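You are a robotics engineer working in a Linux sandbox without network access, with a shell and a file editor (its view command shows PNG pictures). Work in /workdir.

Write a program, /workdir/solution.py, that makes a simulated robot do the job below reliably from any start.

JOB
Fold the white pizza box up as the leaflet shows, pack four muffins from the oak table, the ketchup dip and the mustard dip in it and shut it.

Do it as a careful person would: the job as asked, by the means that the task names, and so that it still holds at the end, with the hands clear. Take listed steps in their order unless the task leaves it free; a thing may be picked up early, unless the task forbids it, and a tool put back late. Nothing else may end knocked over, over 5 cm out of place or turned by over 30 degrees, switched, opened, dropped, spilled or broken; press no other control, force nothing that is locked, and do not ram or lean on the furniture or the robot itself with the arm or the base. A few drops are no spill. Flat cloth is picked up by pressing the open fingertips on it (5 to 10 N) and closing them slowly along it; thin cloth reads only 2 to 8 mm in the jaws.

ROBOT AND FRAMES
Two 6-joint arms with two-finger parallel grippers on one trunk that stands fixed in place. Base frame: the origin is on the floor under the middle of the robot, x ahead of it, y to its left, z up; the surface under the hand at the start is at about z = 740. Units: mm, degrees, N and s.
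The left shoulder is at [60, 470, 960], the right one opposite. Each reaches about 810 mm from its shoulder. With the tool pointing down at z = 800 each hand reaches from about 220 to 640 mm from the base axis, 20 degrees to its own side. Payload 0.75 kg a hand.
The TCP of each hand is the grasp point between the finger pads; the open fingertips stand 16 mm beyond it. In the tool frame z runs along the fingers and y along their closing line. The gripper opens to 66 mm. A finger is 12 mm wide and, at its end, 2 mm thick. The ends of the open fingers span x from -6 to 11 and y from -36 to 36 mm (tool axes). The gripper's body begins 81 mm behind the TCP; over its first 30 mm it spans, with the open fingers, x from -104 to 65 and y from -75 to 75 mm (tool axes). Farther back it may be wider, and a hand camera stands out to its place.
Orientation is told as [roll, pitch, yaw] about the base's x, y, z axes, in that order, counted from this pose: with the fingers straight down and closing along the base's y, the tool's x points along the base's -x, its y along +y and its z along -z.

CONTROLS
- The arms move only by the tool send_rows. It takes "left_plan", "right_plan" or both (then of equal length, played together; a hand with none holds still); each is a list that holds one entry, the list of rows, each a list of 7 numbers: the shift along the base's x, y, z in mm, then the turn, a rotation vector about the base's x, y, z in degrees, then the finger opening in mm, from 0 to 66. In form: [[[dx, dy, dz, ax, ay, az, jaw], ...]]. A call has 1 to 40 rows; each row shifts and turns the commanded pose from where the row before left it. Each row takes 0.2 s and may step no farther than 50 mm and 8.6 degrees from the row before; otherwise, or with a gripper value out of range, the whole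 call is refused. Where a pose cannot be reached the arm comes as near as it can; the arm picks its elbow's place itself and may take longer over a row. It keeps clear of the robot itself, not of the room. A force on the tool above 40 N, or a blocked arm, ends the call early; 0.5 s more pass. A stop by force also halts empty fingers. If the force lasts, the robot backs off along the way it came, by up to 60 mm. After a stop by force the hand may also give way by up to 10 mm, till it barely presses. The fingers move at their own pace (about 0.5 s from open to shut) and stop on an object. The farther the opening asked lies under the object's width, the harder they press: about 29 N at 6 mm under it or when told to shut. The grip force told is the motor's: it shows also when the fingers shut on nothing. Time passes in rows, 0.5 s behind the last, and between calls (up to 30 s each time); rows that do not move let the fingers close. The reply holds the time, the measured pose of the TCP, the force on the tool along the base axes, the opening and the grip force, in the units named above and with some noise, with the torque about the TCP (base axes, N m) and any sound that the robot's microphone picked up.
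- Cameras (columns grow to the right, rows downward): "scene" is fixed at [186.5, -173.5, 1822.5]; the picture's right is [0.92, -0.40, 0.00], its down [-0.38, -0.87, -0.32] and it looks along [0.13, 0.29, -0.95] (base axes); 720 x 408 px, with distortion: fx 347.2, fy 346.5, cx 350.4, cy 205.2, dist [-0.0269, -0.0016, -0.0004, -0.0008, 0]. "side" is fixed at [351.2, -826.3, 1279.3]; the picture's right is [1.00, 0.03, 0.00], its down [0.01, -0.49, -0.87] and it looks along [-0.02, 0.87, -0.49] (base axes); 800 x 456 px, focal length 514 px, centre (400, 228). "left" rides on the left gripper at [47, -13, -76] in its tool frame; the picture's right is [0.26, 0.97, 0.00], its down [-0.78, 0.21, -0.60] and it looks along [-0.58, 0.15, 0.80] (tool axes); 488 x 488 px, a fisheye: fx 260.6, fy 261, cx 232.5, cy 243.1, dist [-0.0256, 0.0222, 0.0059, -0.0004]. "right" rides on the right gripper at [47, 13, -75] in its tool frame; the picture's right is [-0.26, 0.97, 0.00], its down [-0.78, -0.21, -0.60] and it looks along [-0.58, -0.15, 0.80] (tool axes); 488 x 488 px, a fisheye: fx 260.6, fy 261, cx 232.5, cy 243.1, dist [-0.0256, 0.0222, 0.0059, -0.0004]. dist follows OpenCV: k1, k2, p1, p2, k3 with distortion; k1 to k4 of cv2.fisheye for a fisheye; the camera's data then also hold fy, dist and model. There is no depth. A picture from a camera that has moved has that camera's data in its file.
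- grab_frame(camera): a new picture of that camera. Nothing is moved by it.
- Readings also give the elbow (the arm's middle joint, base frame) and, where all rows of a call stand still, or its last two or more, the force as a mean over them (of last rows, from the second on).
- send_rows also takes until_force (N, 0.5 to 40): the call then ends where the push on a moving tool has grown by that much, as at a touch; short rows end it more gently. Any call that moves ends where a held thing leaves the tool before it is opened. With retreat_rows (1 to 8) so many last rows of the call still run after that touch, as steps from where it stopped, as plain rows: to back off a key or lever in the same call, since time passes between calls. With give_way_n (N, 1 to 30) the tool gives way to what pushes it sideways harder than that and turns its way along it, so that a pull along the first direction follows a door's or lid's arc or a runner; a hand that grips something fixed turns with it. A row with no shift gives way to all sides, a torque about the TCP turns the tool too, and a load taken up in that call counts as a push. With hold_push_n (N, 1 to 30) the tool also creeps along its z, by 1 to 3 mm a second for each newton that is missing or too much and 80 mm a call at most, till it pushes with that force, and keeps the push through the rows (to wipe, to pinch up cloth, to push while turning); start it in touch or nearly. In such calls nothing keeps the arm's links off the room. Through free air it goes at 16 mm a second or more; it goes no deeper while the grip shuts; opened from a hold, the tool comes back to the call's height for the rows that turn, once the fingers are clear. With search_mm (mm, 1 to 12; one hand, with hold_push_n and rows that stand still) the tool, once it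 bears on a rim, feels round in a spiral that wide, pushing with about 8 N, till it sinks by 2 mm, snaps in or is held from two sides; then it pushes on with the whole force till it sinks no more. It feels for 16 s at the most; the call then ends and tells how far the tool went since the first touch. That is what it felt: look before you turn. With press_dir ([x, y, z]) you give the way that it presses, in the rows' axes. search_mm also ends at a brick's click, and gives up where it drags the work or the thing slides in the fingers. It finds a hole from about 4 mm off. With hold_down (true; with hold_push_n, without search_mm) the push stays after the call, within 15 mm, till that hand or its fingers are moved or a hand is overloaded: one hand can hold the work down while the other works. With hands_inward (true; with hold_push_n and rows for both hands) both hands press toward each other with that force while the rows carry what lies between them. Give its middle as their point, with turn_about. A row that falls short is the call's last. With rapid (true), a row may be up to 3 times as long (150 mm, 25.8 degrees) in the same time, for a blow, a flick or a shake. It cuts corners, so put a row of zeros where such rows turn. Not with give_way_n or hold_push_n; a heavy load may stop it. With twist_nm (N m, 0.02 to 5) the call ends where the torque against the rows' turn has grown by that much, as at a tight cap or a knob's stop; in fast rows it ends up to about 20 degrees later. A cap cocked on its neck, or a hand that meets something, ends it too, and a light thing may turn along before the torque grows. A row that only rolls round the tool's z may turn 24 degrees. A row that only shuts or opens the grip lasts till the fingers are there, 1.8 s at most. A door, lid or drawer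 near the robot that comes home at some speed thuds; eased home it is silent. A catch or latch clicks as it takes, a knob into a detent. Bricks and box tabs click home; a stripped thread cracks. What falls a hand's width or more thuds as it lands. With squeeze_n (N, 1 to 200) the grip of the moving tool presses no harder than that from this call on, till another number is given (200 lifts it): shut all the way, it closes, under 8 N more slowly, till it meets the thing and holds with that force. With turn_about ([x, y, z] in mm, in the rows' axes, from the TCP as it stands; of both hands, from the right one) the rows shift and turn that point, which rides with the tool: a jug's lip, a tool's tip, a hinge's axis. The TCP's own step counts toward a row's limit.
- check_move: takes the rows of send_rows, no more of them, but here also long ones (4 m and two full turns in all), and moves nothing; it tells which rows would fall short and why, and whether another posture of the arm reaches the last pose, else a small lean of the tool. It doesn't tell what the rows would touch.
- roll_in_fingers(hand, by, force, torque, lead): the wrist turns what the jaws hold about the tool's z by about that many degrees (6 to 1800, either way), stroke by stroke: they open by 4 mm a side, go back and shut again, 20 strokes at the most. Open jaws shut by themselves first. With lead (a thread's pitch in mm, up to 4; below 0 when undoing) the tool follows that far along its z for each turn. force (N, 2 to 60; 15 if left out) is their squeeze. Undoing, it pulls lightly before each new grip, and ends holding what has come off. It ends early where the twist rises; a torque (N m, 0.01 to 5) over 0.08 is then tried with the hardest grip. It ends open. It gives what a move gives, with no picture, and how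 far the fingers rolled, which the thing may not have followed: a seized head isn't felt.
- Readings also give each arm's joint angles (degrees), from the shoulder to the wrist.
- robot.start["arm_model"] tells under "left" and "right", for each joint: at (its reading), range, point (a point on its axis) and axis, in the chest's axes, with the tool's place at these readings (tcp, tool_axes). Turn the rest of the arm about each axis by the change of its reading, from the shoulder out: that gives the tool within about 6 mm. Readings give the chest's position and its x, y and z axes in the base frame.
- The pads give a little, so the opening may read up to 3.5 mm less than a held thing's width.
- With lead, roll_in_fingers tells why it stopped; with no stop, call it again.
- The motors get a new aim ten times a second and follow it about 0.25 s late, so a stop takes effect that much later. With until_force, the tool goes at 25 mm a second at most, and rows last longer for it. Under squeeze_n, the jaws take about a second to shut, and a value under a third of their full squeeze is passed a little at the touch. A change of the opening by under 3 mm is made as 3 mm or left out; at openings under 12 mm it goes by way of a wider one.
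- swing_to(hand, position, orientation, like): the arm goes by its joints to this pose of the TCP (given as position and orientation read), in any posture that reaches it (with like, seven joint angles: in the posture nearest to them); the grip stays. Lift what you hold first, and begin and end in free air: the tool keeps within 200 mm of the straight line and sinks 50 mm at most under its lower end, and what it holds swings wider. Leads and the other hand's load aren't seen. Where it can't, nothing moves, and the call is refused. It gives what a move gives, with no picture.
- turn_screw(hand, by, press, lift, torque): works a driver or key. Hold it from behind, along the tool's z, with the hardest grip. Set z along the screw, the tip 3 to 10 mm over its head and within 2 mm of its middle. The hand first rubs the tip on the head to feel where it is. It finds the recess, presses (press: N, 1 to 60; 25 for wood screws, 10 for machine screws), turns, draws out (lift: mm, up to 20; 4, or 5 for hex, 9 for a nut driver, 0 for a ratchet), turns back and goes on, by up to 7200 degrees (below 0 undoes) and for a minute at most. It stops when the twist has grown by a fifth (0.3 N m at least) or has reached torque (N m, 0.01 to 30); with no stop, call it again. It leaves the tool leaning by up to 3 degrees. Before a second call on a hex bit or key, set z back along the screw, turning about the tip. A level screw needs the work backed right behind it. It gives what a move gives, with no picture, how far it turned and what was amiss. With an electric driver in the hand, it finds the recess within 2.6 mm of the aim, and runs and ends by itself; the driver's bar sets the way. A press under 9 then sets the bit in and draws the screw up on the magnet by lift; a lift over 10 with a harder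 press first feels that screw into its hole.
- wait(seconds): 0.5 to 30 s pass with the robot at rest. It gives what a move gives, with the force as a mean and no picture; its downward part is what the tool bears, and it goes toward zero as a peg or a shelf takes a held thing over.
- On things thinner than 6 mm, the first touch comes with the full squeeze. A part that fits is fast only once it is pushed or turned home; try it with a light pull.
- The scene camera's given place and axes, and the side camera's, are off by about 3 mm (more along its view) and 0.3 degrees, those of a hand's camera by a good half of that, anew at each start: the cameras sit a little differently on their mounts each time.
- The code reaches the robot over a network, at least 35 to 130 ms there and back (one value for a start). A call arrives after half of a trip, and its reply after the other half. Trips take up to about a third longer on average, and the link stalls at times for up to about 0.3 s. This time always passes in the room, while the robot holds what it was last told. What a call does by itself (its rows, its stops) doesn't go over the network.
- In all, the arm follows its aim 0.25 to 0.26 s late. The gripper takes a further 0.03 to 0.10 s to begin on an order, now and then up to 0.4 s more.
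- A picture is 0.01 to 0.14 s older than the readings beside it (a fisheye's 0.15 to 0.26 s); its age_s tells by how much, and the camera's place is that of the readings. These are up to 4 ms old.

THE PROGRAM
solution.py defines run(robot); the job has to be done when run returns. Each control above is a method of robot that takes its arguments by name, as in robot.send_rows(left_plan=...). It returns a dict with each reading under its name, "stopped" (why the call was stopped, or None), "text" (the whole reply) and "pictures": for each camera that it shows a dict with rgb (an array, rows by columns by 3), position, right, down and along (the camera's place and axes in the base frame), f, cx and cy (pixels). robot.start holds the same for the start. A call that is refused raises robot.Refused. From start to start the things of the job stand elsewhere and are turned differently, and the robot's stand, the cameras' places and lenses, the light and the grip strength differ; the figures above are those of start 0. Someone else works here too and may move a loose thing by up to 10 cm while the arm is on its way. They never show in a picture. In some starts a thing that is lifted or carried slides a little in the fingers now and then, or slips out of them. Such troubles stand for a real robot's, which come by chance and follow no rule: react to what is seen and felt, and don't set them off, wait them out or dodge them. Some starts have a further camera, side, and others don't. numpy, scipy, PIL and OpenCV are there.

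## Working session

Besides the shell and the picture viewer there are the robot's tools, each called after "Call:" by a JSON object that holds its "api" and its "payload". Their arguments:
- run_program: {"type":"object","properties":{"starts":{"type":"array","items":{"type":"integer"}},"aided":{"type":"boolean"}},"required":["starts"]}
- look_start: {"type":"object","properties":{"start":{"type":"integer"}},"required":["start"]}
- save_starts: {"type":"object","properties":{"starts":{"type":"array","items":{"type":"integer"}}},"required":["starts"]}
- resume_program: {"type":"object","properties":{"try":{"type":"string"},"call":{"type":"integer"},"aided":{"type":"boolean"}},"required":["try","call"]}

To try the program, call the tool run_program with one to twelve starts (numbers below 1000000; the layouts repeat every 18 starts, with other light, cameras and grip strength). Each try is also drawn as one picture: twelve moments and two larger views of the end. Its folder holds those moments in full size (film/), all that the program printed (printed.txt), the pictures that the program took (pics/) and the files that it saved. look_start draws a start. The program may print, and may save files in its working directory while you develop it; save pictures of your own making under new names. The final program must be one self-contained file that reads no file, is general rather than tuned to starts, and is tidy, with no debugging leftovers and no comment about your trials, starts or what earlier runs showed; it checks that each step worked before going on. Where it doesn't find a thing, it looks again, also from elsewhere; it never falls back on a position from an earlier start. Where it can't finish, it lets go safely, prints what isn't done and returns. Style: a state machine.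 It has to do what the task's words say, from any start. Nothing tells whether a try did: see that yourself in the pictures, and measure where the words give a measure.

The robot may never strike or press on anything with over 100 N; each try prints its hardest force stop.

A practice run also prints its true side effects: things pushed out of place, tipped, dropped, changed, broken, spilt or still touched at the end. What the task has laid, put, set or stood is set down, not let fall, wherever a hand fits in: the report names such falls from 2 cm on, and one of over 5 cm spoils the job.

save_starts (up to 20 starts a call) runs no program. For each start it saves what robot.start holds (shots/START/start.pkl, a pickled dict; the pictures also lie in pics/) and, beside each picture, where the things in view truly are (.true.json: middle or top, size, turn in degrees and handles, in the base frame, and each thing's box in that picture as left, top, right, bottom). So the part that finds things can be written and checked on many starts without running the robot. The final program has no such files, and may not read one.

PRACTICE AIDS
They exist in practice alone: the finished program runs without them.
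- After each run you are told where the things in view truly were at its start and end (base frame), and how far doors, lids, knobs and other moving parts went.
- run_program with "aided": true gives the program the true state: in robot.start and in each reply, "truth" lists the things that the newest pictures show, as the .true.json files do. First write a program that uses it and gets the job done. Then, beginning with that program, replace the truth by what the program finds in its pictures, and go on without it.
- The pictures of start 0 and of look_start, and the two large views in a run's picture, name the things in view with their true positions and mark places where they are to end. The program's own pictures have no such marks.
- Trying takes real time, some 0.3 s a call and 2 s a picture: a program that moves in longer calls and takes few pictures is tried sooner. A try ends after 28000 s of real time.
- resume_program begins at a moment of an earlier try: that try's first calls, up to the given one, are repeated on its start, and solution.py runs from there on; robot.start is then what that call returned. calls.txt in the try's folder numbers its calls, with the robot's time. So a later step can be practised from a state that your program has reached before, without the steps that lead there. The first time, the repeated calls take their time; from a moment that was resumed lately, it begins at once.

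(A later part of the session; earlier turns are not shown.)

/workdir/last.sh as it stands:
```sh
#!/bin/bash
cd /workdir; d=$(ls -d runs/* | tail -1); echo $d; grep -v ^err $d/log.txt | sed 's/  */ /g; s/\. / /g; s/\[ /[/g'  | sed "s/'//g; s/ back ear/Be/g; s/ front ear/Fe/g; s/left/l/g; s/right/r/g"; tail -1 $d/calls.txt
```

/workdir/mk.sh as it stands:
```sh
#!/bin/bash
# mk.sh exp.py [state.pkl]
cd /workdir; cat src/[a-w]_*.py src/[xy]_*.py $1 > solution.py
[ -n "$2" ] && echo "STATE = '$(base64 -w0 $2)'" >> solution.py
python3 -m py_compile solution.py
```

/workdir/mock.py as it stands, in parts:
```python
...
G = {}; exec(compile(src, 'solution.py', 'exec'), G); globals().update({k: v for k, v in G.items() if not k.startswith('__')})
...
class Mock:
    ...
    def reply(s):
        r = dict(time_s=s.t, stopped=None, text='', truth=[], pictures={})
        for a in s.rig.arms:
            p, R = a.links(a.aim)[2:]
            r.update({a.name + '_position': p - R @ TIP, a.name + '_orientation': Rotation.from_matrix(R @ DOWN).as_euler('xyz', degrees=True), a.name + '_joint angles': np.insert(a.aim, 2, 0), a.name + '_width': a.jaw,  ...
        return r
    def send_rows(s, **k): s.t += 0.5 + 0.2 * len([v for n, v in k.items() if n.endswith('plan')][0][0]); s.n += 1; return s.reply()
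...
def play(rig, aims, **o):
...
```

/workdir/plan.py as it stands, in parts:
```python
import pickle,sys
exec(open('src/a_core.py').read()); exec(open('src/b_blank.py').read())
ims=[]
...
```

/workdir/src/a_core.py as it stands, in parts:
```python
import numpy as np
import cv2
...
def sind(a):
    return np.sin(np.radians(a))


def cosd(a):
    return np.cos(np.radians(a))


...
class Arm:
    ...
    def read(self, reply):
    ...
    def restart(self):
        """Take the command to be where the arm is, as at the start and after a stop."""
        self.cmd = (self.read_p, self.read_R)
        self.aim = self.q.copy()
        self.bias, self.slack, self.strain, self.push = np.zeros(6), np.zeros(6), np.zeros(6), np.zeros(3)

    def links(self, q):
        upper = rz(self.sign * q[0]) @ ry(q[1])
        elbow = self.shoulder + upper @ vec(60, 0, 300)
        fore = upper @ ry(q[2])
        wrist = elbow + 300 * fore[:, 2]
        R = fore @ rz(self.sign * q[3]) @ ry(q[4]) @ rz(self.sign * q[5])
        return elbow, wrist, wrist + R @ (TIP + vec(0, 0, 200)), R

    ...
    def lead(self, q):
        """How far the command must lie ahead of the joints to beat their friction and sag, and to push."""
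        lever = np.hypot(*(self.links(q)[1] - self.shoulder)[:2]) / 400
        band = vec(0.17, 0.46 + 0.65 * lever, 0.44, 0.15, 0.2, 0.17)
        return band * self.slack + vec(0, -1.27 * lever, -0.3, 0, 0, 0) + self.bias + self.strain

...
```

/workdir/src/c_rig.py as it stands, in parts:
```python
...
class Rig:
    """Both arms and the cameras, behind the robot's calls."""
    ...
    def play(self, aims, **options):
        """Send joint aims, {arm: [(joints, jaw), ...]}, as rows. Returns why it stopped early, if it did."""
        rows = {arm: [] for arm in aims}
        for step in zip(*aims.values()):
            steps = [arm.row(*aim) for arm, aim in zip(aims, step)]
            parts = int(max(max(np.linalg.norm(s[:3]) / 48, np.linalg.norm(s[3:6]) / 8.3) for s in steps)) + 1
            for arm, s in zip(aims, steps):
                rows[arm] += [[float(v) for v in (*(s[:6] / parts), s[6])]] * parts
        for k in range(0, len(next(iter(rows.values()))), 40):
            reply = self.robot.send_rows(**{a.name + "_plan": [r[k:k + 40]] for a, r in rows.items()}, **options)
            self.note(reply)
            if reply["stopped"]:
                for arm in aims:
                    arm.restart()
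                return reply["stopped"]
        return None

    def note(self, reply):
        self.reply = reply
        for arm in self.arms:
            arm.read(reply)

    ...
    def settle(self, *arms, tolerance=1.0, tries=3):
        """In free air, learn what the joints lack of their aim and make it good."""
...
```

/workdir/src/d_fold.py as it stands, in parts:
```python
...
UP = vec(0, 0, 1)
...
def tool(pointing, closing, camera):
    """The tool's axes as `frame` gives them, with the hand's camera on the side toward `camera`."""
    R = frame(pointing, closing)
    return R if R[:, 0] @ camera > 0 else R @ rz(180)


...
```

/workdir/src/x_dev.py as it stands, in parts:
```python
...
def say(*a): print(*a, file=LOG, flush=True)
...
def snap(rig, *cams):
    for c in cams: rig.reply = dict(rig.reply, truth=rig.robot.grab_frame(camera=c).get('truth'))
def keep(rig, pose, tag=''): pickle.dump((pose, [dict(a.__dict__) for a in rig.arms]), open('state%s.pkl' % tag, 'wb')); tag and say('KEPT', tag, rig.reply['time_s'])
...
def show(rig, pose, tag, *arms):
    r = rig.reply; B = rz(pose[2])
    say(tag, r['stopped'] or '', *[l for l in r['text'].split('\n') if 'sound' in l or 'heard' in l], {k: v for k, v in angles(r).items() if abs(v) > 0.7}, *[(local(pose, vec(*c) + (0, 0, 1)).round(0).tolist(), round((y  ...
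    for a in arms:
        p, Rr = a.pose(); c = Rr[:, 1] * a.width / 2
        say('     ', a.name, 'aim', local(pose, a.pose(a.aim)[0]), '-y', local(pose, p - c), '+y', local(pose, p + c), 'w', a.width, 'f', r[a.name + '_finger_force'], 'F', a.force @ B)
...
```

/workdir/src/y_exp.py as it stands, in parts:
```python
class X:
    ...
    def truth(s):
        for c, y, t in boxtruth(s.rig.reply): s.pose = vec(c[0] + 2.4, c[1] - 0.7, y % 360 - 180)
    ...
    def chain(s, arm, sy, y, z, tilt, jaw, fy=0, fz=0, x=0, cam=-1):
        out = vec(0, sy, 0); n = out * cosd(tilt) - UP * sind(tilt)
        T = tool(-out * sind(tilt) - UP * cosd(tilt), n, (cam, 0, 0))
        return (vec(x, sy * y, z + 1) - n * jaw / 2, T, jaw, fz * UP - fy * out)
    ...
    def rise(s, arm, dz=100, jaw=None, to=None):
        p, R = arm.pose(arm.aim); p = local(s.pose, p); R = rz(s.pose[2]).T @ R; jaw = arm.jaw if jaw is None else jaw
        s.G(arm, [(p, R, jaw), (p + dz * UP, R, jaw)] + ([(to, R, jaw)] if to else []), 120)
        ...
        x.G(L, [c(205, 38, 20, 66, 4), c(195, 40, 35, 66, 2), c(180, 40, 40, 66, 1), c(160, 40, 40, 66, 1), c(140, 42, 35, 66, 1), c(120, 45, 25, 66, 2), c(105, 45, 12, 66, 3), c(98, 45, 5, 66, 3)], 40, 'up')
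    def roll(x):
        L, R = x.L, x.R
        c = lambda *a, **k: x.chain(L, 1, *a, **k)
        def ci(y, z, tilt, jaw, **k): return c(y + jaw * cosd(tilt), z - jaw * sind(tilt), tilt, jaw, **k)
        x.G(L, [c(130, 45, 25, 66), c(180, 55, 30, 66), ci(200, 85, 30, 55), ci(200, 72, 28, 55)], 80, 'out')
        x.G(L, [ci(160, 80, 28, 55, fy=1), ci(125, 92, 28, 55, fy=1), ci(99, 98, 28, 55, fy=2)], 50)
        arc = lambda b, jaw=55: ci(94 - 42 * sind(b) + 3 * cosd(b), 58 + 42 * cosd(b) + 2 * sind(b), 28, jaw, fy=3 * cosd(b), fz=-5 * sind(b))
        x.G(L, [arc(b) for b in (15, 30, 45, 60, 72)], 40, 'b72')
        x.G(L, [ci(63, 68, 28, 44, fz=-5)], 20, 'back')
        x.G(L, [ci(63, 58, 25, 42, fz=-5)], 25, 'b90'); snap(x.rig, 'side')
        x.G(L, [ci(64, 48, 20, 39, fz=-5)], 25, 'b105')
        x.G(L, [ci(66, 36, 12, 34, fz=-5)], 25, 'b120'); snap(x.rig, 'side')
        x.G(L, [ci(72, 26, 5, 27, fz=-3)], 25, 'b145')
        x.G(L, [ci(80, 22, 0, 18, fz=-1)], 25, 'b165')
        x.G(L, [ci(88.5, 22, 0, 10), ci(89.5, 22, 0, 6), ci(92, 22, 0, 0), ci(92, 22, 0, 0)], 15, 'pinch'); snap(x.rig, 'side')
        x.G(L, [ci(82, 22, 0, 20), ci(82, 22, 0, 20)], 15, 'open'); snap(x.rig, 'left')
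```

Call:
{"api": "resume_program", "payload": {"try": "045_start4", "call": 118, "aided": true}}

```text
start 4: the program ran to its end; ended at 433 s after 10 calls; force stops 0; side effects: sale box front is still touched; sale box inner is still touched; picture: runs/046_start4/film.png
truly, at the start (base frame, mm): white pizza box middle [400.0, 115.0, 741.0], turned 175.0 degrees; muffin middle [606.0, 378.0, 756.0], turned 129.0 degrees; white pizza box inside top [400.0, 113.0, 743.0], turned 175.0 degrees; muffin middle [495.0, 370.0, 756.0], turned 60.0 degrees; muffin middle [330.0, 407.0, 756.0], turned -29.0 degrees; muffin middle [416.0, 418.0, 756.0], turned 14.0 degrees; ketchup dip middle [380.0, -469.0, 755.0], turned 65.0 degrees; mustard dip middle [643.0, -231.0, 755.0], turned -150.0 degrees; white pizza box inner wall middle [417.0, 303.0, 741.0], turned to -0.0 degrees (shut 90.0, open 0.0); white pizza box wall top middle [414.0, 271.0, 741.0], turned to -0.0 degrees (shut 90.0, open 0.0); white pizza box front wall middle [411.0, 240.0, 741.0], turned to -0.0 degrees (shut 90.0, open 0.0); white pizza box right front ear middle [291.0, 247.0, 741.0], turned to -0.0 degrees (shut 90.0, open 0.0); white pizza box right back ear middle [270.0, 3.0, 741.0], turned to 0.0 degrees (shut 90.0, open 0.0); white pizza box right lid wing middle [270.0, -124.0, 741.0], turned to 0.0 degrees (shut 90.0, open 0.0); white pizza box left front ear middle [530.0, 227.0, 741.0], turned to -0.0 degrees (shut 90.0, open 0.0); white pizza box back wall middle [389.0, -10.0, 741.0], turned to -0.0 degrees (shut 90.0, open 0.0)
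truly, at the end (base frame, mm): white pizza box middle [402.0, 23.0, 741.0], turned 179.0 degrees; muffin middle [606.0, 378.0, 756.0], turned 129.0 degrees; white pizza box inside top [402.0, 22.0, 743.0], turned 179.0 degrees; muffin middle [495.0, 370.0, 756.0], turned 60.0 degrees; muffin middle [330.0, 407.0, 756.0], turned -29.0 degrees; muffin middle [416.0, 418.0, 756.0], turned 14.0 degrees; ketchup dip middle [380.0, -469.0, 755.0], turned 65.0 degrees; mustard dip middle [643.0, -231.0, 755.0], turned -150.0 degrees; white pizza box inner wall middle [404.0, 105.0, 772.0], turned to 71.3 degrees (shut 90.0, open 0.0); white pizza box front wall middle [404.0, 120.0, 770.0], turned to 89.0 degrees (shut 90.0, open 0.0); white pizza box wall top middle [404.0, 117.0, 798.0], turned to 91.3 degrees (shut 90.0, open 0.0); white pizza box left side middle [493.0, 21.0, 770.0], turned to 89.8 degrees (shut 90.0, open 0.0); white pizza box right side middle [310.0, 25.0, 770.0], turned to 89.6 degrees (shut 90.0, open 0.0); white pizza box left back ear middle [462.0, -72.0, 770.0], turned to 88.5 degrees (shut 90.0, open 0.0); white pizza box right back ear middle [338.0, -69.0, 770.0], turned to 89.3 degrees (shut 90.0, open 0.0); white pizza box back wall middle [399.0, -102.0, 742.0], turned to 0.1 degrees (shut 90.0, open 0.0)
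truly, parts that move: white pizza box inner wall turns from 90 (shut) to 0 (open) degrees: -0 at the start, -0 to 72.9 on the way, 71.3 at the end; white pizza box wall top turns from 90 (shut) to 0 (open) degrees: -0 at the start, -0 to 97.2 on the way, 91.3 at the end; white pizza box front wall turns from 90 (shut) to 0 (open) degrees: -0 at the start, -0.1 to 90.4 on the way, 89 at the end; white pizza box right front ear turns from 90 (shut) to 0 (open) degrees: -0 at the start, -9.3 to 147.9 on the way, 89.6 at the end; white pizza box right back ear turns from 90 (shut) to 0 (open) degrees: 0 at the start, -22.3 to 150.2 on the way, 89.3 at the end; white pizza box right lid wing turns from 90 (shut) to 0 (open) degrees: 0 at the start, 0 to 0.3 on the way, 0.3 at the end; white pizza box left front ear turns from 90 (shut) to 0 (open) degrees: -0 at the start, -27.9 to 147.6 on the way, 89.6 at the end; white pizza box back wall turns from 90 (shut) to 0 (open) degrees: -0 at the start, -2.3 to 0.4 on the way, 0.1 at the end
```

```bash
cd /workdir; ./last.sh
```

```text
runs/046_start4
a {wall top: 94.3, inner wall: 52.2, front wall: 88.5, lFe: 89.5, rFe: 89.5, l side: 89.8, r side: 89.7, lBe: 88.8} ([-0.0, -0.0, -1.0], 0, 0)
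 l aim [-0 84 29.] -y [-0.3 70.9 29.3] +y [-0.4 99 29.3] w 28.1 f 1.3 F [-6.3 7.5 2.2]
b {inner wall: 52.9, front wall: 88.6, wall top: 94.1, lFe: 89.5, rFe: 89.5, l side: 89.6, r side: 89.6, lBe: 88.8} ([1.0, -1.0, -1.0], 0, 0)
 l aim [0 81 17.] -y [0.9 64.9 22 ] +y [0.9 97.6 21.9] w 32.7 f 1.6 F [-6 6.3 5.5]
jaw 20 {inner wall: 66.2, front wall: 89.0, wall top: 95.0, lFe: 89.6, rFe: 89.6, l side: 89.9, r side: 89.9, lBe: 88.6} ([2.0, -7.0, -1.0], 0, 0)
 l aim [0 81 17.] -y [1.6 69.8 20.7] +y [1.6 91.1 20.6] w 21.3 f 9.5 F [-6.8 8.4 2.9]
jaw 10 {inner wall: 72.1, front wall: 89.0, wall top: 90.8, lFe: 89.6, rFe: 89.6, l side: 89.9, r side: 89.7, lBe: 88.6} ([2.0, -8.0, -1.0], 0, 0)
 l aim [0 81 17.] -y [1.9 70.4 20.8] +y [1.9 90.2 20.7] w 19.8 f 28.2 F [-4.6 5.3 6.1]
jaw 0 {inner wall: 72.9, front wall: 89.0, wall top: 90.2, lFe: 89.6, rFe: 89.6, l side: 89.9, r side: 89.7, lBe: 88.6} ([2.0, -8.0, -1.0], 0, 0)
 l aim [0 81 17.] -y [2 70.2 20.8] +y [2 90 20.7] w 19.8 f 27.2 F [-4 4.9 5.3]
jaw 20 {inner wall: 71.3, front wall: 89.0, wall top: 91.3, lFe: 89.6, rFe: 89.6, l side: 89.8, r side: 89.6, lBe: 88.5} ([2.0, -8.0, -1.0], 0, 0)
 l aim [0 81 17.] -y [2 69.6 20.9] +y [2 90.5 20.8] w 20.9 f 3.1 F [1.8 -1.5 0.8]
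128 433.1 s grab_frame
```

```bash
cd /workdir; cat > exp.py <<'E'
def run(robot):
    x = X(robot); L, R = x.L, x.R; x.truth()
    c = lambda *a, **k: x.chain(L, 1, *a, **k)
    def ci(y, z, tilt, jaw, **k): return c(y + jaw * cosd(tilt), z - jaw * sind(tilt), tilt, jaw, **k)
    def jaw(w):
        x.rig.play({L: [(L.aim, w, L.push)] * 4}); show(x.rig, x.pose, 'jaw %d' % w, L)
    jaw(50)
    x.G(L, [ci(50, 20, 0, 52), ci(50, 2, 0, 52)], 25, 'b'); x.rig.settle(L); show(x.rig, x.pose, 'settled', L)
    jaw(30); jaw(20); jaw(0); jaw(0); jaw(20); snap(x.rig, 'side', 'left')
    keep(x.rig, x.pose)
E
./mk.sh exp.py runs/046_start4/state.pkl; python3 mock.py | tail -1
```

```text
ok 8 calls 10 s
```

Call:
{"api": "resume_program", "payload": {"try": "046_start4", "call": 128, "aided": true}}

```text
start 4: the program ran to its end; ended at 450 s after 13 calls; force stops 0; side effects: sale box front is still touched; sale box roll is still touched; sale box inner is still touched; picture: runs/047_start4/film.png
truly, at the start (base frame, mm): white pizza box middle [400.0, 115.0, 741.0], turned 175.0 degrees; muffin middle [606.0, 378.0, 756.0], turned 129.0 degrees; white pizza box inside top [400.0, 113.0, 743.0], turned 175.0 degrees; muffin middle [495.0, 370.0, 756.0], turned 60.0 degrees; muffin middle [330.0, 407.0, 756.0], turned -29.0 degrees; muffin middle [416.0, 418.0, 756.0], turned 14.0 degrees; ketchup dip middle [380.0, -469.0, 755.0], turned 65.0 degrees; mustard dip middle [643.0, -231.0, 755.0], turned -150.0 degrees; white pizza box inner wall middle [417.0, 303.0, 741.0], turned to -0.0 degrees (shut 90.0, open 0.0); white pizza box wall top middle [414.0, 271.0, 741.0], turned to -0.0 degrees (shut 90.0, open 0.0); white pizza box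 front wall middle [411.0, 240.0, 741.0], turned to -0.0 degrees (shut 90.0, open 0.0); white pizza box right front ear middle [291.0, 247.0, 741.0], turned to -0.0 degrees (shut 90.0, open 0.0); white pizza box right back ear middle [270.0, 3.0, 741.0], turned to 0.0 degrees (shut 90.0, open 0.0); white pizza box right lid wing middle [270.0, -124.0, 741.0], turned to 0.0 degrees (shut 90.0, open 0.0); white pizza box left front ear middle [530.0, 227.0, 741.0], turned to -0.0 degrees (shut 90.0, open 0.0); white pizza box back wall middle [389.0, -10.0, 741.0], turned to -0.0 degrees (shut 90.0, open 0.0)
truly, at the end (base frame, mm): white pizza box middle [404.0, -14.0, 742.0], turned 180.0 degrees; muffin middle [606.0, 378.0, 756.0], turned 129.0 degrees; white pizza box inside top [404.0, -16.0, 743.0], turned 180.0 degrees; muffin middle [495.0, 370.0, 756.0], turned 60.0 degrees; muffin middle [330.0, 407.0, 756.0], turned -29.0 degrees; muffin middle [416.0, 418.0, 756.0], turned 14.0 degrees; ketchup dip middle [380.0, -469.0, 755.0], turned 65.0 degrees; mustard dip middle [643.0, -231.0, 755.0], turned -150.0 degrees; white pizza box front wall middle [405.0, 99.0, 765.0], turned to 54.8 degrees (shut 90.0, open 0.0); white pizza box wall top middle [405.0, 115.0, 792.0], turned to 31.8 degrees (shut 90.0, open 0.0); white pizza box inner wall middle [405.0, 95.0, 815.0], turned to 48.5 degrees (shut 90.0, open 0.0); white pizza box left front ear middle [468.0, 79.0, 771.0], turned to 88.0 degrees (shut 90.0, open 0.0); white pizza box right front ear middle [341.0, 80.0, 772.0], turned to 88.1 degrees (shut 90.0, open 0.0); white pizza box left side middle [497.0, -15.0, 770.0], turned to 88.1 degrees (shut 90.0, open 0.0); white pizza box right side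 middle [311.0, -14.0, 770.0], turned to 86.5 degrees (shut 90.0, open 0.0); white pizza box left back ear middle [467.0, -109.0, 771.0], turned to 88.1 degrees (shut 90.0, open 0.0)
truly, parts that move: white pizza box inner wall turns from 90 (shut) to 0 (open) degrees: -0 at the start, -0 to 72.9 on the way, 48.5 at the end; white pizza box wall top turns from 90 (shut) to 0 (open) degrees: -0 at the start, -0 to 96 on the way, 31.8 at the end; white pizza box front wall turns from 90 (shut) to 0 (open) degrees: -0 at the start, -0 to 89 on the way, 54.8 at the end; white pizza box right front ear turns from 90 (shut) to 0 (open) degrees: -0 at the start, -0 to 89.6 on the way, 88.1 at the end; white pizza box right back ear turns from 90 (shut) to 0 (open) degrees: 0 at the start, 0 to 89.5 on the way, 88.9 at the end; white pizza box right lid wing turns from 90 (shut) to 0 (open) degrees: 0 at the start, 0 to 0 on the way, 0 at the end; white pizza box left front ear turns from 90 (shut) to 0 (open) degrees: -0 at the start, -0 to 88 on the way, 88 at the end; white pizza box back wall turns from 90 (shut) to 0 (open) degrees: -0 at the start, -0 to 0.1 on the way, 0.1 at the end
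```

```bash
cd /workdir; ./last.sh
```

```text
runs/047_start4
jaw 50 {inner wall: 58.4, front wall: 87.9, wall top: 85.8, rFe: 89.5, l side: 89.7, r side: 89.5, lBe: 88.5, rBe: 89.3} ([-2.0, 2.0, -1.0], 0, 0)
 l aim [-4.2 89.9 17 ] -y [-2.4 63.4 21.3] +y [-2.4 113.6 21.2] w 50.2 f 0.4 F [-5 4.7 1.2]
b {front wall: 78.7, inner wall: 50.6, wall top: 65.0, rFe: 88.7, l side: 88.7, r side: 88.6, lBe: 88.3, rBe: 89.1} ([-0.0, -4.0, -1.0], 0, 0)
 l aim [0 76 3.] -y [1.9 47.4 9.6] +y [1.8 99.8 9.2] w 52.4 f 1.5 F [-2.6 2.2 3.5]
settled {front wall: 54.3, wall top: 56.0, inner wall: 40.3, rFe: 88.3, l side: 88.2, r side: 86.5, lBe: 88.2, rBe: 89.1} ([-2.0, -25.0, -1.0], 0, 0)
 l aim [0 76 3.] -y [-0.3 49.3 3.5] +y [-0.3 101.4 3.5] w 52.1 f 0.6 F [2 -3.1 3.2]
jaw 30 {front wall: 53.0, wall top: 46.1, inner wall: 37.1, rFe: 88.1, l side: 88.1, r side: 86.5, lBe: 88.1, rBe: 88.9} ([0.0, -36.0, 0.0], 1, 0)
 l aim [0 76 3.] -y [-0.4 59.9 3 ] +y [-0.4 91.1 3 ] w 31.2 f 3.1 F [0.2 -0.5 2.9]
jaw 20 {front wall: 54.1, wall top: 35.7, inner wall: 45.8, rFe: 88.1, l side: 88.1, r side: 86.5, lBe: 88.1, rBe: 88.9} ([0.0, -36.0, 0.0], 1, 0)
 l aim [0 76 3.] -y [-0.4 61 3.1] +y [-0.5 89.9 3 ] w 28.9 f 26.2 F [-0.2 0.1 7.6]
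jaw 0 {front wall: 54.4, wall top: 33.5, inner wall: 47.6, rFe: 88.1, l side: 88.1, r side: 86.5, lBe: 88.1, rBe: 88.9} ([0.0, -36.0, 0.0], 1, 0)
 l aim [0 76 3.] -y [-0.4 60.9 3.3] +y [-0.5 89.8 3.2] w 28.9 f 31.5 F [-0.4 -1 8.1]
jaw 0 {front wall: 54.5, wall top: 33.0, inner wall: 47.8, rFe: 88.1, l side: 88.1, r side: 86.5, lBe: 88.1, rBe: 88.9} ([0.0, -36.0, 0.0], 1, 0)
 l aim [0 76 3.] -y [-0.4 61.1 3.3] +y [-0.5 89.6 3.2] w 28.5 f 32.1 F [0.3 0.1 7.5]
jaw 20 {front wall: 54.8, wall top: 31.9, inner wall: 48.5, rFe: 88.1, l side: 88.1, r side: 86.5, lBe: 88.1, rBe: 88.9} ([0.0, -36.0, 0.0], 1, 0)
 l aim [0 76 3.] -y [-0.4 61 3.6] +y [-0.5 89.5 3.5] w 28.5 f 31.2 F [-0 0.7 0.6]
141 450.1 s grab_frame
```

```bash
cd /workdir
python3 - <<'E'
s=open('src/c_rig.py').read()
old=s[s.index("        for k in range(0, len(next(iter(rows"):s.index("    def note(")]
new='''        done, count = 0, len(next(iter(rows.values())))
        while done < count:
            plans = {arm.name + "_plan": [r[done:done + 40]] for arm, r in rows.items()}
            self.note(self.robot.send_rows(**plans, **options))
            why = self.reply["stopped"]
            if why and "left the tool" in why:
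                done += int(re.search(r"row (\\d+)", why).group(1))
                say('   (left at row', done, 'of', count, ')')
            elif why:
                for arm in aims:
                    arm.restart()
                return why
            else:
                done += 40
        return None

'''
s=s.replace(old,new); open('src/c_rig.py','w').write(s)
s=open('src/a_core.py').read()
s=s.replace("import numpy as np","import re\n\nimport numpy as np",1)
s=s.replace('''        self.cmd = (self.read_p, self.read_R)
        self.aim = self.q.copy()
        self.bias, self.slack, self.strain, self.push = np.zeros(6), np.zeros(6), np.zeros(6), np.zeros(3)
''','''        self.aim = self.q.copy()
        self.bias, self.slack, self.strain, self.push = np.zeros(6), np.zeros(6), np.zeros(6), np.zeros(3)
        self.cmd = self.links(self.aim + self.lead(self.aim))[2:]
''')
open('src/a_core.py','w').write(s)
E
cat > exp.py <<'E'
def run(robot):
    x = X(robot); L, R = x.L, x.R; x.truth()
    c = lambda *a, **k: x.chain(L, 1, *a, **k)
    def ci(y, z, tilt, jaw, **k): return c(y + jaw * cosd(tilt), z - jaw * sind(tilt), tilt, jaw, **k)
    x.G(L, [c(130, 45, 25, 66), c(180, 55, 30, 66), ci(200, 85, 30, 55), ci(200, 72, 28, 55)], 80, 'out')
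    x.G(L, [ci(160, 80, 28, 55, fy=1), ci(125, 92, 28, 55, fy=1), ci(99, 98, 28, 55, fy=2)], 50)
    arc = lambda b, jaw=55: ci(94 - 42 * sind(b) + 3 * cosd(b), 58 + 42 * cosd(b) + 2 * sind(b), 28, jaw, fy=3 * cosd(b), fz=-5 * sind(b))
    x.G(L, [arc(b) for b in (15, 30, 45, 60, 72)], 40)
    x.G(L, [ci(60, 66, 28, 46, fz=-5), ci(60, 58, 25, 44, fz=-5), ci(60, 48, 20, 42, fz=-5)], 15, 'b105')
    x.G(L, [ci(61, 36, 12, 39, fz=-5), ci(61, 20, 3, 38, fz=-3), ci(61, 2, 0, 38, fz=-1)], 15, 'down')
    x.G(L, [ci(70, 2, 0, 28)], 10, 'touch')
    x.G(L, [ci(80, 2, 0, 16)], 10, 'half')
    x.G(L, [ci(88.5, 2, 0, 6), ci(92, 2, 0, 0), ci(92, 2, 0, 0)], 10, 'pinch'); snap(x.rig, 'side')
    x.G(L, [ci(82, 4, 0, 20), ci(82, 4, 0, 20)], 15, 'open')
    keep(x.rig, x.pose)
E
./mk.sh exp.py runs/045_start4/statec.pkl; python3 mock.py | tail -3
```

```text
ok 10 calls 20 s
```

Call:
{"api": "resume_program", "payload": {"try": "045_start4", "call": 103, "aided": true}}

```text
start 4: the program ran to its end; ended at 419 s after 11 calls; force stops 0; side effects: sale box is still touched; picture: runs/048_start4/film.png
truly, at the start (base frame, mm): white pizza box middle [400.0, 115.0, 741.0], turned 175.0 degrees; muffin middle [606.0, 378.0, 756.0], turned 129.0 degrees; white pizza box inside top [400.0, 113.0, 743.0], turned 175.0 degrees; muffin middle [495.0, 370.0, 756.0], turned 60.0 degrees; muffin middle [330.0, 407.0, 756.0], turned -29.0 degrees; muffin middle [416.0, 418.0, 756.0], turned 14.0 degrees; ketchup dip middle [380.0, -469.0, 755.0], turned 65.0 degrees; mustard dip middle [643.0, -231.0, 755.0], turned -150.0 degrees; white pizza box inner wall middle [417.0, 303.0, 741.0], turned to -0.0 degrees (shut 90.0, open 0.0); white pizza box wall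 top middle [414.0, 271.0, 741.0], turned to -0.0 degrees (shut 90.0, open 0.0); white pizza box front wall middle [411.0, 240.0, 741.0], turned to -0.0 degrees (shut 90.0, open 0.0); white pizza box right front ear middle [291.0, 247.0, 741.0], turned to -0.0 degrees (shut 90.0, open 0.0); white pizza box right back ear middle [270.0, 3.0, 741.0], turned to 0.0 degrees (shut 90.0, open 0.0); white pizza box right lid wing middle [270.0, -124.0, 741.0], turned to 0.0 degrees (shut 90.0, open 0.0); white pizza box left front ear middle [530.0, 227.0, 741.0], turned to -0.0 degrees (shut 90.0, open 0.0); white pizza box back wall middle [389.0, -10.0, 741.0], turned to -0.0 degrees (shut 90.0, open 0.0)
truly, at the end (base frame, mm): white pizza box middle [393.0, 30.0, 741.0], turned 179.0 degrees; muffin middle [606.0, 378.0, 756.0], turned 129.0 degrees; white pizza box inside top [393.0, 29.0, 743.0], turned 179.0 degrees; muffin middle [495.0, 370.0, 756.0], turned 60.0 degrees; muffin middle [330.0, 407.0, 756.0], turned -29.0 degrees; muffin middle [416.0, 418.0, 756.0], turned 14.0 degrees; ketchup dip middle [380.0, -469.0, 755.0], turned 65.0 degrees; mustard dip middle [643.0, -231.0, 755.0], turned -150.0 degrees; white pizza box front wall middle [395.0, 127.0, 770.0], turned to 89.8 degrees (shut 90.0, open 0.0); white pizza box inner wall middle [395.0, 120.0, 773.0], turned to 109.0 degrees (shut 90.0, open 0.0); white pizza box wall top middle [395.0, 124.0, 800.0], turned to 69.5 degrees (shut 90.0, open 0.0); white pizza box back wall middle [391.0, -95.0, 742.0], turned to 0.2 degrees (shut 90.0, open 0.0); white pizza box left front ear middle [457.0, 123.0, 770.0], turned to 89.6 degrees (shut 90.0, open 0.0); white pizza box left back ear middle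 [454.0, -64.0, 770.0], turned to 88.8 degrees (shut 90.0, open 0.0); white pizza box right front ear middle [332.0, 125.0, 771.0], turned to 89.6 degrees (shut 90.0, open 0.0); white pizza box right back ear middle [329.0, -62.0, 771.0], turned to 89.7 degrees (shut 90.0, open 0.0)
truly, parts that move: white pizza box inner wall turns from 90 (shut) to 0 (open) degrees: -0 at the start, -0 to 110 on the way, 109 at the end; white pizza box wall top turns from 90 (shut) to 0 (open) degrees: -0 at the start, -0 to 97.5 on the way, 69.5 at the end; white pizza box front wall turns from 90 (shut) to 0 (open) degrees: -0 at the start, -0.1 to 90.5 on the way, 89.8 at the end; white pizza box right front ear turns from 90 (shut) to 0 (open) degrees: -0 at the start, -9.3 to 147.9 on the way, 89.6 at the end; white pizza box right back ear turns from 90 (shut) to 0 (open) degrees: 0 at the start, -22.3 to 150.2 on the way, 89.7 at the end; white pizza box right lid wing turns from 90 (shut) to 0 (open) degrees: 0 at the start, 0 to 0.3 on the way, 0.3 at the end; white pizza box left front ear turns from 90 (shut) to 0 (open) degrees: -0 at the start, -27.9 to 147.6 on the way, 89.6 at the end; white pizza box back wall turns from 90 (shut) to 0 (open) degrees: -0 at the start, -2.3 to 0.2 on the way, 0.2 at the end
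```

```bash
cd /workdir; ./last.sh
```

```text
runs/048_start4
out {lBe: 88.8, inner wall: 1.1, rBe: 89.7, wall top: 1.1, l side: 88.2, r side: 86.5, front wall: 44.7} ([-3.0, 1.0, -1.0], 0, 0)
 l aim [-0 224.3 60.1] -y [1.3 200.4 73.6] +y [1.8 248 48.2] w 54.0 f 0.0 F [-0.3 1.5 2.4]
b105 {wall top: 93.8, inner wall: 12.6, front wall: 89.8, lBe: 88.8, lFe: 92.1, rBe: 89.7, rFe: 93.1} ([-3.0, 1.0, -1.0], 0, 0)
 l aim [0 79.7 41.8] -y [0.1 59.6 48.4] +y [0.1 100.3 33.5] w 43.3 f 1.1 F [-5.9 4.1 5.3]
down {inner wall: 51.6, front wall: 90.3, wall top: 97.5, lFe: 90.5, lBe: 88.8, rFe: 91.0, rBe: 89.7} ([-3.0, 1.0, -1.0], 0, 0)
 l aim [0 80 3.] -y [2.6 60.5 5.6] +y [2.7 98.1 5.5] w 37.6 f 2.1 F [-5.5 7.9 5.1]
touch {inner wall: 62.3, front wall: 89.8, wall top: 97.0, lFe: 89.6, lBe: 88.8, rFe: 89.8, rBe: 89.7} ([-3.0, 1.0, -1.0], 0, 0)
 l aim [-0 84 3.] -y [3.2 69.5 4.5] +y [3.1 98.4 4.5] w 28.9 f 3.1 F [11.1 -10.1 -6.4]
half {inner wall: 93.9, front wall: 89.1, wall top: 76.3, lFe: 89.6, lBe: 88.8, rFe: 89.6, rBe: 89.7} ([-3.0, 1.0, -1.0], 0, 0)
 l aim [0 88 3.] -y [3.2 80.2 4.7] +y [3.1 98.1 4.6] w 17.9 f 14.6 F [9.1 -8.5 -4.9]
pinch {front wall: 90.0, inner wall: 110.0, wall top: 70.1, lFe: 89.6, lBe: 88.8, rFe: 89.6, rBe: 89.7} ([-3.0, -0.0, -1.0], 0, 0)
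 l aim [-0 92 3.] -y [3.3 89.2 4.9] +y [3.3 97.6 4.9] w 8.4 f 28.5 F [10.1 -10 -5.3]
open {front wall: 89.8, inner wall: 109.0, wall top: 69.5, lFe: 89.6, lBe: 88.8, rFe: 89.6, rBe: 89.7} ([-3.0, -0.0, -1.0], 0, 0)
 l aim [0 92 5.] -y [1.8 84.5 5 ] +y [1.7 104.6 5 ] w 20.1 f 0.1 F [7.5 -7.1 -4.6]
114 418.5 s send_rows
```

```bash
cd /workdir
sed -i "s/if 'sound' in l or 'heard' in l\], {k: v for k, v in angles(r).items() if abs(v) > 0.7}/if re.search('sound|heard|click|thud|crack', l)], {k: v for k, v in angles(r).items() if abs(v) > 0.7}/" src/x_dev.py
cat > exp.py <<'E'
def run(robot):
    x = X(robot); L, R = x.L, x.R; x.truth()
    say(x.rig.reply['text'][:1500]); say(list(x.rig.reply))
    x.rise(L, 85, 24)
    T = tool(-UP, (1, 0, 0), (0, 1, 0))
    x.G(L, [((0, 92, 90), T, 60), ((0, 92, 64), T, 60)], 100, 'above')
    for f in (5, 10, 20, 28):
        x.G(L, [((0, 92, 58), T, 60, (0, 0, -f))], 10, 'press %d' % f); say(x.rig.reply['text'].split('left_position')[0][-200:])
    x.G(L, [((0, 92, 58), T, 60), ((0, 92, 100), T, 60)], 50, 'free'); snap(x.rig, 'left', 'side')
    keep(x.rig, x.pose)
E
./mk.sh exp.py runs/048_start4/state.pkl; python3 mock.py | tail -3
```

```text
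ok 8 calls 13 s
```

Call:
{"api": "resume_program", "payload": {"try": "048_start4", "call": 114, "aided": true}}

```text
start 4: the program ran to its end; ended at 433 s after 10 calls; force stops 0; side effects: sale box is still touched; picture: runs/049_start4/film.png
truly, at the start (base frame, mm): white pizza box middle [400.0, 115.0, 741.0], turned 175.0 degrees; muffin middle [606.0, 378.0, 756.0], turned 129.0 degrees; white pizza box inside top [400.0, 113.0, 743.0], turned 175.0 degrees; muffin middle [495.0, 370.0, 756.0], turned 60.0 degrees; muffin middle [330.0, 407.0, 756.0], turned -29.0 degrees; muffin middle [416.0, 418.0, 756.0], turned 14.0 degrees; ketchup dip middle [380.0, -469.0, 755.0], turned 65.0 degrees; mustard dip middle [643.0, -231.0, 755.0], turned -150.0 degrees; white pizza box inner wall middle [417.0, 303.0, 741.0], turned to -0.0 degrees (shut 90.0, open 0.0); white pizza box wall top middle [414.0, 271.0, 741.0], turned to -0.0 degrees (shut 90.0, open 0.0); white pizza box front wall middle [411.0, 240.0, 741.0], turned to -0.0 degrees (shut 90.0, open 0.0); white pizza box right front ear middle [291.0, 247.0, 741.0], turned to -0.0 degrees (shut 90.0, open 0.0); white pizza box right back ear middle [270.0, 3.0, 741.0], turned to 0.0 degrees (shut 90.0, open 0.0); white pizza box right lid wing middle [270.0, -124.0, 741.0], turned to 0.0 degrees (shut 90.0, open 0.0); white pizza box left front ear middle [530.0, 227.0, 741.0], turned to -0.0 degrees (shut 90.0, open 0.0); white pizza box back wall middle [389.0, -10.0, 741.0], turned to -0.0 degrees (shut 90.0, open 0.0)
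truly, at the end (base frame, mm): white pizza box middle [393.0, 30.0, 741.0], turned 179.0 degrees; muffin middle [606.0, 378.0, 756.0], turned 129.0 degrees; white pizza box inside top [393.0, 28.0, 743.0], turned 179.0 degrees; muffin middle [495.0, 370.0, 756.0], turned 60.0 degrees; muffin middle [330.0, 407.0, 756.0], turned -29.0 degrees; muffin middle [416.0, 418.0, 756.0], turned 14.0 degrees; ketchup dip middle [380.0, -469.0, 755.0], turned 65.0 degrees; mustard dip middle [643.0, -231.0, 755.0], turned -150.0 degrees; white pizza box back wall middle [391.0, -95.0, 742.0], turned to 0.2 degrees (shut 90.0, open 0.0); white pizza box left back ear middle [454.0, -65.0, 770.0], turned to 88.8 degrees (shut 90.0, open 0.0); white pizza box wall top middle [395.0, 124.0, 800.0], turned to 69.6 degrees (shut 90.0, open 0.0); white pizza box right back ear middle [329.0, -62.0, 771.0], turned to 89.7 degrees (shut 90.0, open 0.0); white pizza box inner wall middle [395.0, 120.0, 773.0], turned to 108.7 degrees (shut 90.0, open 0.0); white pizza box front wall middle [395.0, 127.0, 770.0], turned to 89.8 degrees (shut 90.0, open 0.0); white pizza box left front ear middle [457.0, 123.0, 770.0], turned to 89.6 degrees (shut 90.0, open 0.0); white pizza box right front ear middle [332.0, 125.0, 771.0], turned to 89.6 degrees (shut 90.0, open 0.0)
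truly, parts that move: white pizza box inner wall turns from 90 (shut) to 0 (open) degrees: -0 at the start, -0 to 110 on the way, 108.7 at the end; white pizza box wall top turns from 90 (shut) to 0 (open) degrees: -0 at the start, -0 to 97.5 on the way, 69.6 at the end; white pizza box front wall turns from 90 (shut) to 0 (open) degrees: -0 at the start, -0 to 90.5 on the way, 89.8 at the end; white pizza box right front ear turns from 90 (shut) to 0 (open) degrees: -0 at the start, -0 to 93.1 on the way, 89.6 at the end; white pizza box right back ear turns from 90 (shut) to 0 (open) degrees: 0 at the start, 0 to 89.7 on the way, 89.7 at the end; white pizza box right lid wing turns from 90 (shut) to 0 (open) degrees: 0 at the start, 0 to 0 on the way, 0 at the end; white pizza box left front ear turns from 90 (shut) to 0 (open) degrees: -0 at the start, -0 to 92.1 on the way, 89.6 at the end; white pizza box back wall turns from 90 (shut) to 0 (open) degrees: -0 at the start, -0 to 0.2 on the way, 0.2 at the end
```

```bash
cd /workdir; ./last.sh | cut -c1-400
```

```text
runs/049_start4
time_s: 419.6
l_position: [401.6, 128.2, 764.9]
l_orientation: [-1.3, 2.1, -0.2]
l_force: [7.2, -6.5, -4.7]
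l_mean force: [7.73, -7.0, -4.87]
l_ft_torque: [-0.01, 0.02, -0.01]
l_width: 20.1
l_finger_force: 0.0
l_joint angles: [44.0, 41.9, 0.0, 84.8, 3.0, 54.1, 42.0]
l_elbow: [236.1, 300.1, 1144.0]
r_position: [406.4, -49.7, 759.3]
r_orientation: [35.7, 1.0, -3.1]
r_force: [3.8, 2.6, 27.9]
r_mean force: [3.24, 2.6, 27.53]
r_ft_torque: [0.25, -0.05, -0.1]
r_width: 0.0
r_finger_force: 24.0
r_joint angles: [41.5, 43.4, 0.0, 92.5, 56.8, 30.6, -1.9]
r_elbow: [246.9, -304.9, 1137.1]
chest position: [-0.3, 0.0, 959.8]
chest axes: [[1.0, 0.0, 0.0003], [0.0, 1.0, -0.0001], [-0.0003, 0.0001, 1.0]]
[stopped, text, time_s, l_position, l_orientation, l_force, l_mean force, l_ft_torque, l_width, l_finger_force, l_joint angles, l_elbow, r_position, r_orientation, r_force, r_mean force, r_ft_torque, r_width, r_finger_force, r_joint angles, r_elbow, chest position, chest axes, truth, pictures]
above {wall top: 69.5, inner wall: 108.9, front wall: 89.8, lBe: 88.8, rBe: 89.7, rFe: 89.6, lFe: 89.6} ([-2.0, 1.0, -1.0], 0, 0)
 l aim [-0 92 64.] -y [-30.2 91.1 64.3] +y [30.2 91 64.3] w 60.4 f 0.0 F [1.2 -1.9 2.8]
press 5 {wall top: 69.6, inner wall: 108.8, front wall: 89.9, lBe: 88.8, rBe: 89.7, rFe: 89.6, lFe: 89.6} ([-2.0, 1.0, -1.0], 0, 0)
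 l aim [-0 92 58.] -y [-30.6 91.8 60 ] +y [29.4 91.5 60.1] w 60.0 f 0.0 F [1.7 -1.9 18.1]
time_s: 426.4

press 10 {wall top: 69.6, inner wall: 108.7, front wall: 89.9, lBe: 88.8, rBe: 89.7, rFe: 89.6, lFe: 89.6} ([-2.0, 1.0, -1.0], 0, 0)
 l aim [-0 92 58.] -y [-30.6 91.9 60 ] +y [29.4 91.6 60.1] w 60.0 f 0.0 F [5.2 -2.6 22.3]
time_s: 427.5

press 20 {wall top: 69.7, inner wall: 108.6, front wall: 89.8, lBe: 88.8, rBe: 89.7, rFe: 89.6, lFe: 89.6} ([-2.0, 1.0, -1.0], 0, 0)
 l aim [-0 92 58.] -y [-30.6 92 59.8] +y [29.8 91.7 60 ] w 60.4 f 0.1 F [3.2 -2.2 27.9]
time_s: 428.7

press 28 {wall top: 69.8, inner wall: 108.5, front wall: 89.8, lBe: 88.8, rBe: 89.7, rFe: 89.6, lFe: 89.6} ([-2.0, 1.0, -1.0], 0, 0)
 l aim [-0 92 58.] -y [-30.6 92 59.7] +y [29.8 91.7 59.9] w 60.4 f 0.0 F [7.9 -7.8 38.1]
time_s: 429.7

free {lBe: 88.8, wall top: 69.6, rBe: 89.7, inner wall: 108.7, front wall: 89.8, lFe: 89.6, rFe: 89.6} ([-2.0, 1.0, -1.0], 0, 0)
 l aim [-0 92 100.] -y [-29.4 91.1 101.9] +y [31 90.7 102.3] w 60.4 f 0.2 F [0.3 -0.6 -5.8]
124 433.0 s grab_frame
```

```bash
cd /workdir; cat >> src/x_dev.py <<'E'
_note2 = Rig.note
def _odd(self, reply):
    _note2(self, reply)
    for l in reply['text'].split('\n'):
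        if l and not re.match('time_s|left_|right_|chest|stopped', l): say('   >>', l[:200])
Rig.note = _odd
E
cat > exp.py <<'E'
def run(robot):
    x = X(robot); L, R = x.L, x.R; x.truth()
    c = lambda *a, **k: x.chain(L, 1, *a, **k)
    def m(z, jaw, fz=0): return c(92.8 + jaw / 2, z, 0, jaw, fz=fz)
    x.G(L, [m(100, 40), m(12, 40)], 80)
    x.G(L, [m(12, 20), m(12, 0), m(12, 0), m(12, 0)], 20, 'pinch')
    x.G(L, [m(8, 0, -10)], 10, 'down')
    x.G(L, [m(3, 0, -20)], 10, 'down')
    x.G(L, [m(3, 12, -5)], 10, 'ease')
    x.G(L, [m(3, 20), m(3, 20)], 10, 'open')
    keep(x.rig, x.pose)
E
./mk.sh exp.py runs/049_start4/state.pkl; python3 mock.py | tail -3; tail -12 runs/048_start4/calls.txt
```

```text
ok 7 calls 12 s
103 396.1 s send_rows
104 397.2 s wait
105 401.8 s send_rows
106 404.8 s send_rows
107 407.4 s send_rows
108 409.8 s send_rows
109 413.9 s send_rows
110 414.9 s send_rows
111 415.9 s send_rows
112 417.3 s send_rows
113 417.4 s grab_frame
114 418.5 s send_rows
```

Call:
{"api": "resume_program", "payload": {"try": "049_start4", "call": 124, "aided": true}}

```text
start 4: the program ran to its end; ended at 447 s after 7 calls; force stops 0; side effects: sale box is still touched; picture: runs/050_start4/film.png
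truly, at the start (base frame, mm): white pizza box middle [400.0, 115.0, 741.0], turned 175.0 degrees; muffin middle [606.0, 378.0, 756.0], turned 129.0 degrees; white pizza box inside top [400.0, 113.0, 743.0], turned 175.0 degrees; muffin middle [495.0, 370.0, 756.0], turned 60.0 degrees; muffin middle [330.0, 407.0, 756.0], turned -29.0 degrees; muffin middle [416.0, 418.0, 756.0], turned 14.0 degrees; ketchup dip middle [380.0, -469.0, 755.0], turned 65.0 degrees; mustard dip middle [643.0, -231.0, 755.0], turned -150.0 degrees; white pizza box inner wall middle [417.0, 303.0, 741.0], turned to -0.0 degrees (shut 90.0, open 0.0); white pizza box wall top middle [414.0, 271.0, 741.0], turned to -0.0 degrees (shut 90.0, open 0.0); white pizza box front wall middle [411.0, 240.0, 741.0], turned to -0.0 degrees (shut 90.0, open 0.0); white pizza box right front ear middle [291.0, 247.0, 741.0], turned to -0.0 degrees (shut 90.0, open 0.0); white pizza box right back ear middle [270.0, 3.0, 741.0], turned to 0.0 degrees (shut 90.0, open 0.0); white pizza box right lid wing middle [270.0, -124.0, 741.0], turned to 0.0 degrees (shut 90.0, open 0.0); white pizza box left front ear middle [530.0, 227.0, 741.0], turned to -0.0 degrees (shut 90.0, open 0.0); white pizza box back wall middle [389.0, -10.0, 741.0], turned to -0.0 degrees (shut 90.0, open 0.0)
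truly, at the end (base frame, mm): white pizza box middle [393.0, 30.0, 741.0], turned 179.0 degrees; muffin middle [606.0, 378.0, 756.0], turned 129.0 degrees; white pizza box inside top [393.0, 28.0, 743.0], turned 179.0 degrees; muffin middle [495.0, 370.0, 756.0], turned 60.0 degrees; muffin middle [330.0, 407.0, 756.0], turned -29.0 degrees; muffin middle [416.0, 418.0, 756.0], turned 14.0 degrees; ketchup dip middle [380.0, -469.0, 755.0], turned 65.0 degrees; mustard dip middle [643.0, -231.0, 755.0], turned -150.0 degrees; white pizza box inner wall middle [395.0, 120.0, 772.0], turned to 100.9 degrees (shut 90.0, open 0.0); white pizza box front wall middle [395.0, 127.0, 770.0], turned to 89.6 degrees (shut 90.0, open 0.0); white pizza box wall top middle [395.0, 123.0, 799.0], turned to 78.2 degrees (shut 90.0, open 0.0); white pizza box back wall middle [391.0, -95.0, 742.0], turned to 0.2 degrees (shut 90.0, open 0.0); white pizza box left front ear middle [457.0, 122.0, 770.0], turned to 89.6 degrees (shut 90.0, open 0.0); white pizza box left back ear middle [454.0, -65.0, 770.0], turned to 88.7 degrees (shut 90.0, open 0.0); white pizza box right front ear middle [332.0, 124.0, 771.0], turned to 89.6 degrees (shut 90.0, open 0.0); white pizza box right back ear middle [329.0, -62.0, 771.0], turned to 89.7 degrees (shut 90.0, open 0.0)
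truly, parts that move: white pizza box inner wall turns from 90 (shut) to 0 (open) degrees: -0 at the start, -0 to 109.7 on the way, 100.9 at the end; white pizza box wall top turns from 90 (shut) to 0 (open) degrees: -0 at the start, -0 to 78.2 on the way, 78.2 at the end; white pizza box front wall turns from 90 (shut) to 0 (open) degrees: -0 at the start, -0 to 90 on the way, 89.6 at the end; white pizza box right front ear turns from 90 (shut) to 0 (open) degrees: -0 at the start, -0 to 89.6 on the way, 89.6 at the end; white pizza box right back ear turns from 90 (shut) to 0 (open) degrees: 0 at the start, 0 to 89.7 on the way, 89.7 at the end; white pizza box right lid wing turns from 90 (shut) to 0 (open) degrees: 0 at the start, 0 to 0 on the way, 0 at the end; white pizza box left front ear turns from 90 (shut) to 0 (open) degrees: -0 at the start, -0 to 89.6 on the way, 89.6 at the end; white pizza box back wall turns from 90 (shut) to 0 (open) degrees: -0 at the start, -0 to 0.2 on the way, 0.2 at the end
```

```bash
cd /workdir; ./last.sh | cut -c1-400
```

```text
runs/050_start4
 >> l joints allow a turn about the tools z of: [210.0, -130.0]
 >> l joints allow a turn about the tools z of: [210.0, -130.0]
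pinch {front wall: 90.0, inner wall: 109.7, wall top: 70.4, lFe: 89.6, lBe: 88.8, rFe: 89.6, rBe: 89.7} ([-2.0, 1.0, -1.0], 0, 0)
 l aim [-0 92.8 13 ] -y [0.9 89.9 11 ] +y [0.9 97.9 11 ] w 8.0 f 33.5 F [2 -2.8 8 ]
 >> l joints allow a turn about the tools z of: [210.0, -130.0]
down {front wall: 90.0, inner wall: 109.6, wall top: 70.6, lFe: 89.6, lBe: 88.8, rFe: 89.6, rBe: 89.7} ([-2.0, 1.0, -1.0], 0, 0)
 l aim [-0 92.8 9 ] -y [1 89.9 11 ] +y [0.9 97.9 11 ] w 8.0 f 33.1 F [3.4 -3.2 20.2]
 >> l joints allow a turn about the tools z of: [210.0, -130.0]
down {front wall: 90.0, inner wall: 106.0, wall top: 74.2, lFe: 89.6, lBe: 88.8, rFe: 89.6, rBe: 89.7} ([-2.0, 1.0, -1.0], 0, 0)
 l aim [0 92.8 4 ] -y [1 89.9 10.3] +y [1 98.3 10.3] w 8.4 f 33.4 F [2.5 -3.1 36.2]
 >> l joints allow a turn about the tools z of: [210.0, -130.0]
ease {inner wall: 100.9, front wall: 89.6, wall top: 78.2, lFe: 89.6, lBe: 88.7, rFe: 89.6, rBe: 89.7} ([-2.0, 1.0, -1.0], 0, 0)
 l aim [0 92.8 4 ] -y [3.3 86.2 9 ] +y [3.3 98.4 9 ] w 12.2 f 1.0 F [-2.7 3.9 -1.5]
 >> l joints allow a turn about the tools z of: [210.0, -130.0]
open {inner wall: 100.9, front wall: 89.6, wall top: 78.2, lFe: 89.6, lBe: 88.7, rFe: 89.6, rBe: 89.7} ([-2.0, 1.0, -1.0], 0, 0)
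 l aim [0 92.8 4 ] -y [5.5 80.7 11 ] +y [5.3 100.8 10.8] w 20.1 f 0.1 F [0.3 0.7 -3.2]
131 446.9 s send_rows
```

```bash
cd /workdir
sed -i "s/'time_s|left_|right_|chest|stopped'/'time_s|left_|right_|chest|stopped|.*joints allow'/" src/x_dev.py
python3 - <<'E'
s=open('src/y_exp.py').read()
s=s[:s.index('    def roll(x):')]+'''    def roll(x):
        L, R = x.L, x.R
        c = lambda *a, **k: x.chain(L, 1, *a, **k)
        def ci(y, z, tilt, jaw, **k): return c(y + jaw * cosd(tilt), z - jaw * sind(tilt), tilt, jaw, **k)
        x.G(L, [c(130, 45, 25, 66), c(180, 55, 30, 66), ci(200, 85, 30, 55), ci(200, 72, 28, 55)], 80)
        x.G(L, [ci(160, 80, 28, 55, fy=1), ci(125, 92, 28, 55, fy=1), ci(99, 98, 28, 55, fy=2)], 50)
        arc = lambda b, jaw=55: ci(94 - 42 * sind(b) + 3 * cosd(b), 58 + 42 * cosd(b) + 2 * sind(b), 28, jaw, fy=3 * cosd(b), fz=-5 * sind(b))
        x.G(L, [arc(b) for b in (15, 30, 45, 60, 72)], 40)
        x.G(L, [ci(60, 66, 28, 46, fz=-5), ci(60, 58, 25, 44, fz=-5), ci(60, 48, 20, 42, fz=-5)], 15)
        x.G(L, [ci(61, 36, 12, 39, fz=-5), ci(61, 20, 3, 38, fz=-3), ci(61, 3, 0, 38, fz=-1)], 15, 'down')
        x.G(L, [ci(70, 3, 0, 28), ci(80, 3, 0, 16), ci(88.5, 3, 0, 6), ci(93, 3, 0, 0), ci(93, 3, 0, 0)], 10, 'pinch')
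'''
open('src/y_exp.py','w').write(s)
E
cat > exp.py <<'E'
def run(robot):
    x = X(robot); L, R = x.L, x.R; x.truth()
    c = lambda *a, **k: x.chain(L, 1, *a, **k)
    def m(z, jaw, fz=0): return c(93 + jaw / 2, z, 0, jaw, fz=fz)
    x.roll()
    x.G(L, [m(3, 0)] * 5, 10, 'light', squeeze_n=6)
    x.G(L, [m(0, 0, -6)] * 2, 10, 'drag')
    x.G(L, [m(3, 0)] * 2, 10, 'back')
    x.G(L, [m(3, 20), m(3, 20)], 10, 'open', squeeze_n=200)
    x.rise(L, 85, 24)
    T = tool(-UP, (1, 0, 0), (0, 1, 0))
    x.G(L, [((0, 92, 90), T, 60), ((0, 92, 64), T, 60)], 100, 'above')
    for f in (0, 5, 15):
        x.G(L, [((0, 92, 58), T, 60, (0, 0, -f))], 10, 'press %d' % f)
    x.G(L, [((0, 92, 58), T, 60), ((0, 92, 100), T, 60)], 50, 'free'); snap(x.rig, 'left', 'side')
    keep(x.rig, x.pose)
E
./mk.sh exp.py runs/045_start4/statec.pkl; python3 mock.py | tail -3
```

```text
ok 17 calls 34 s
```

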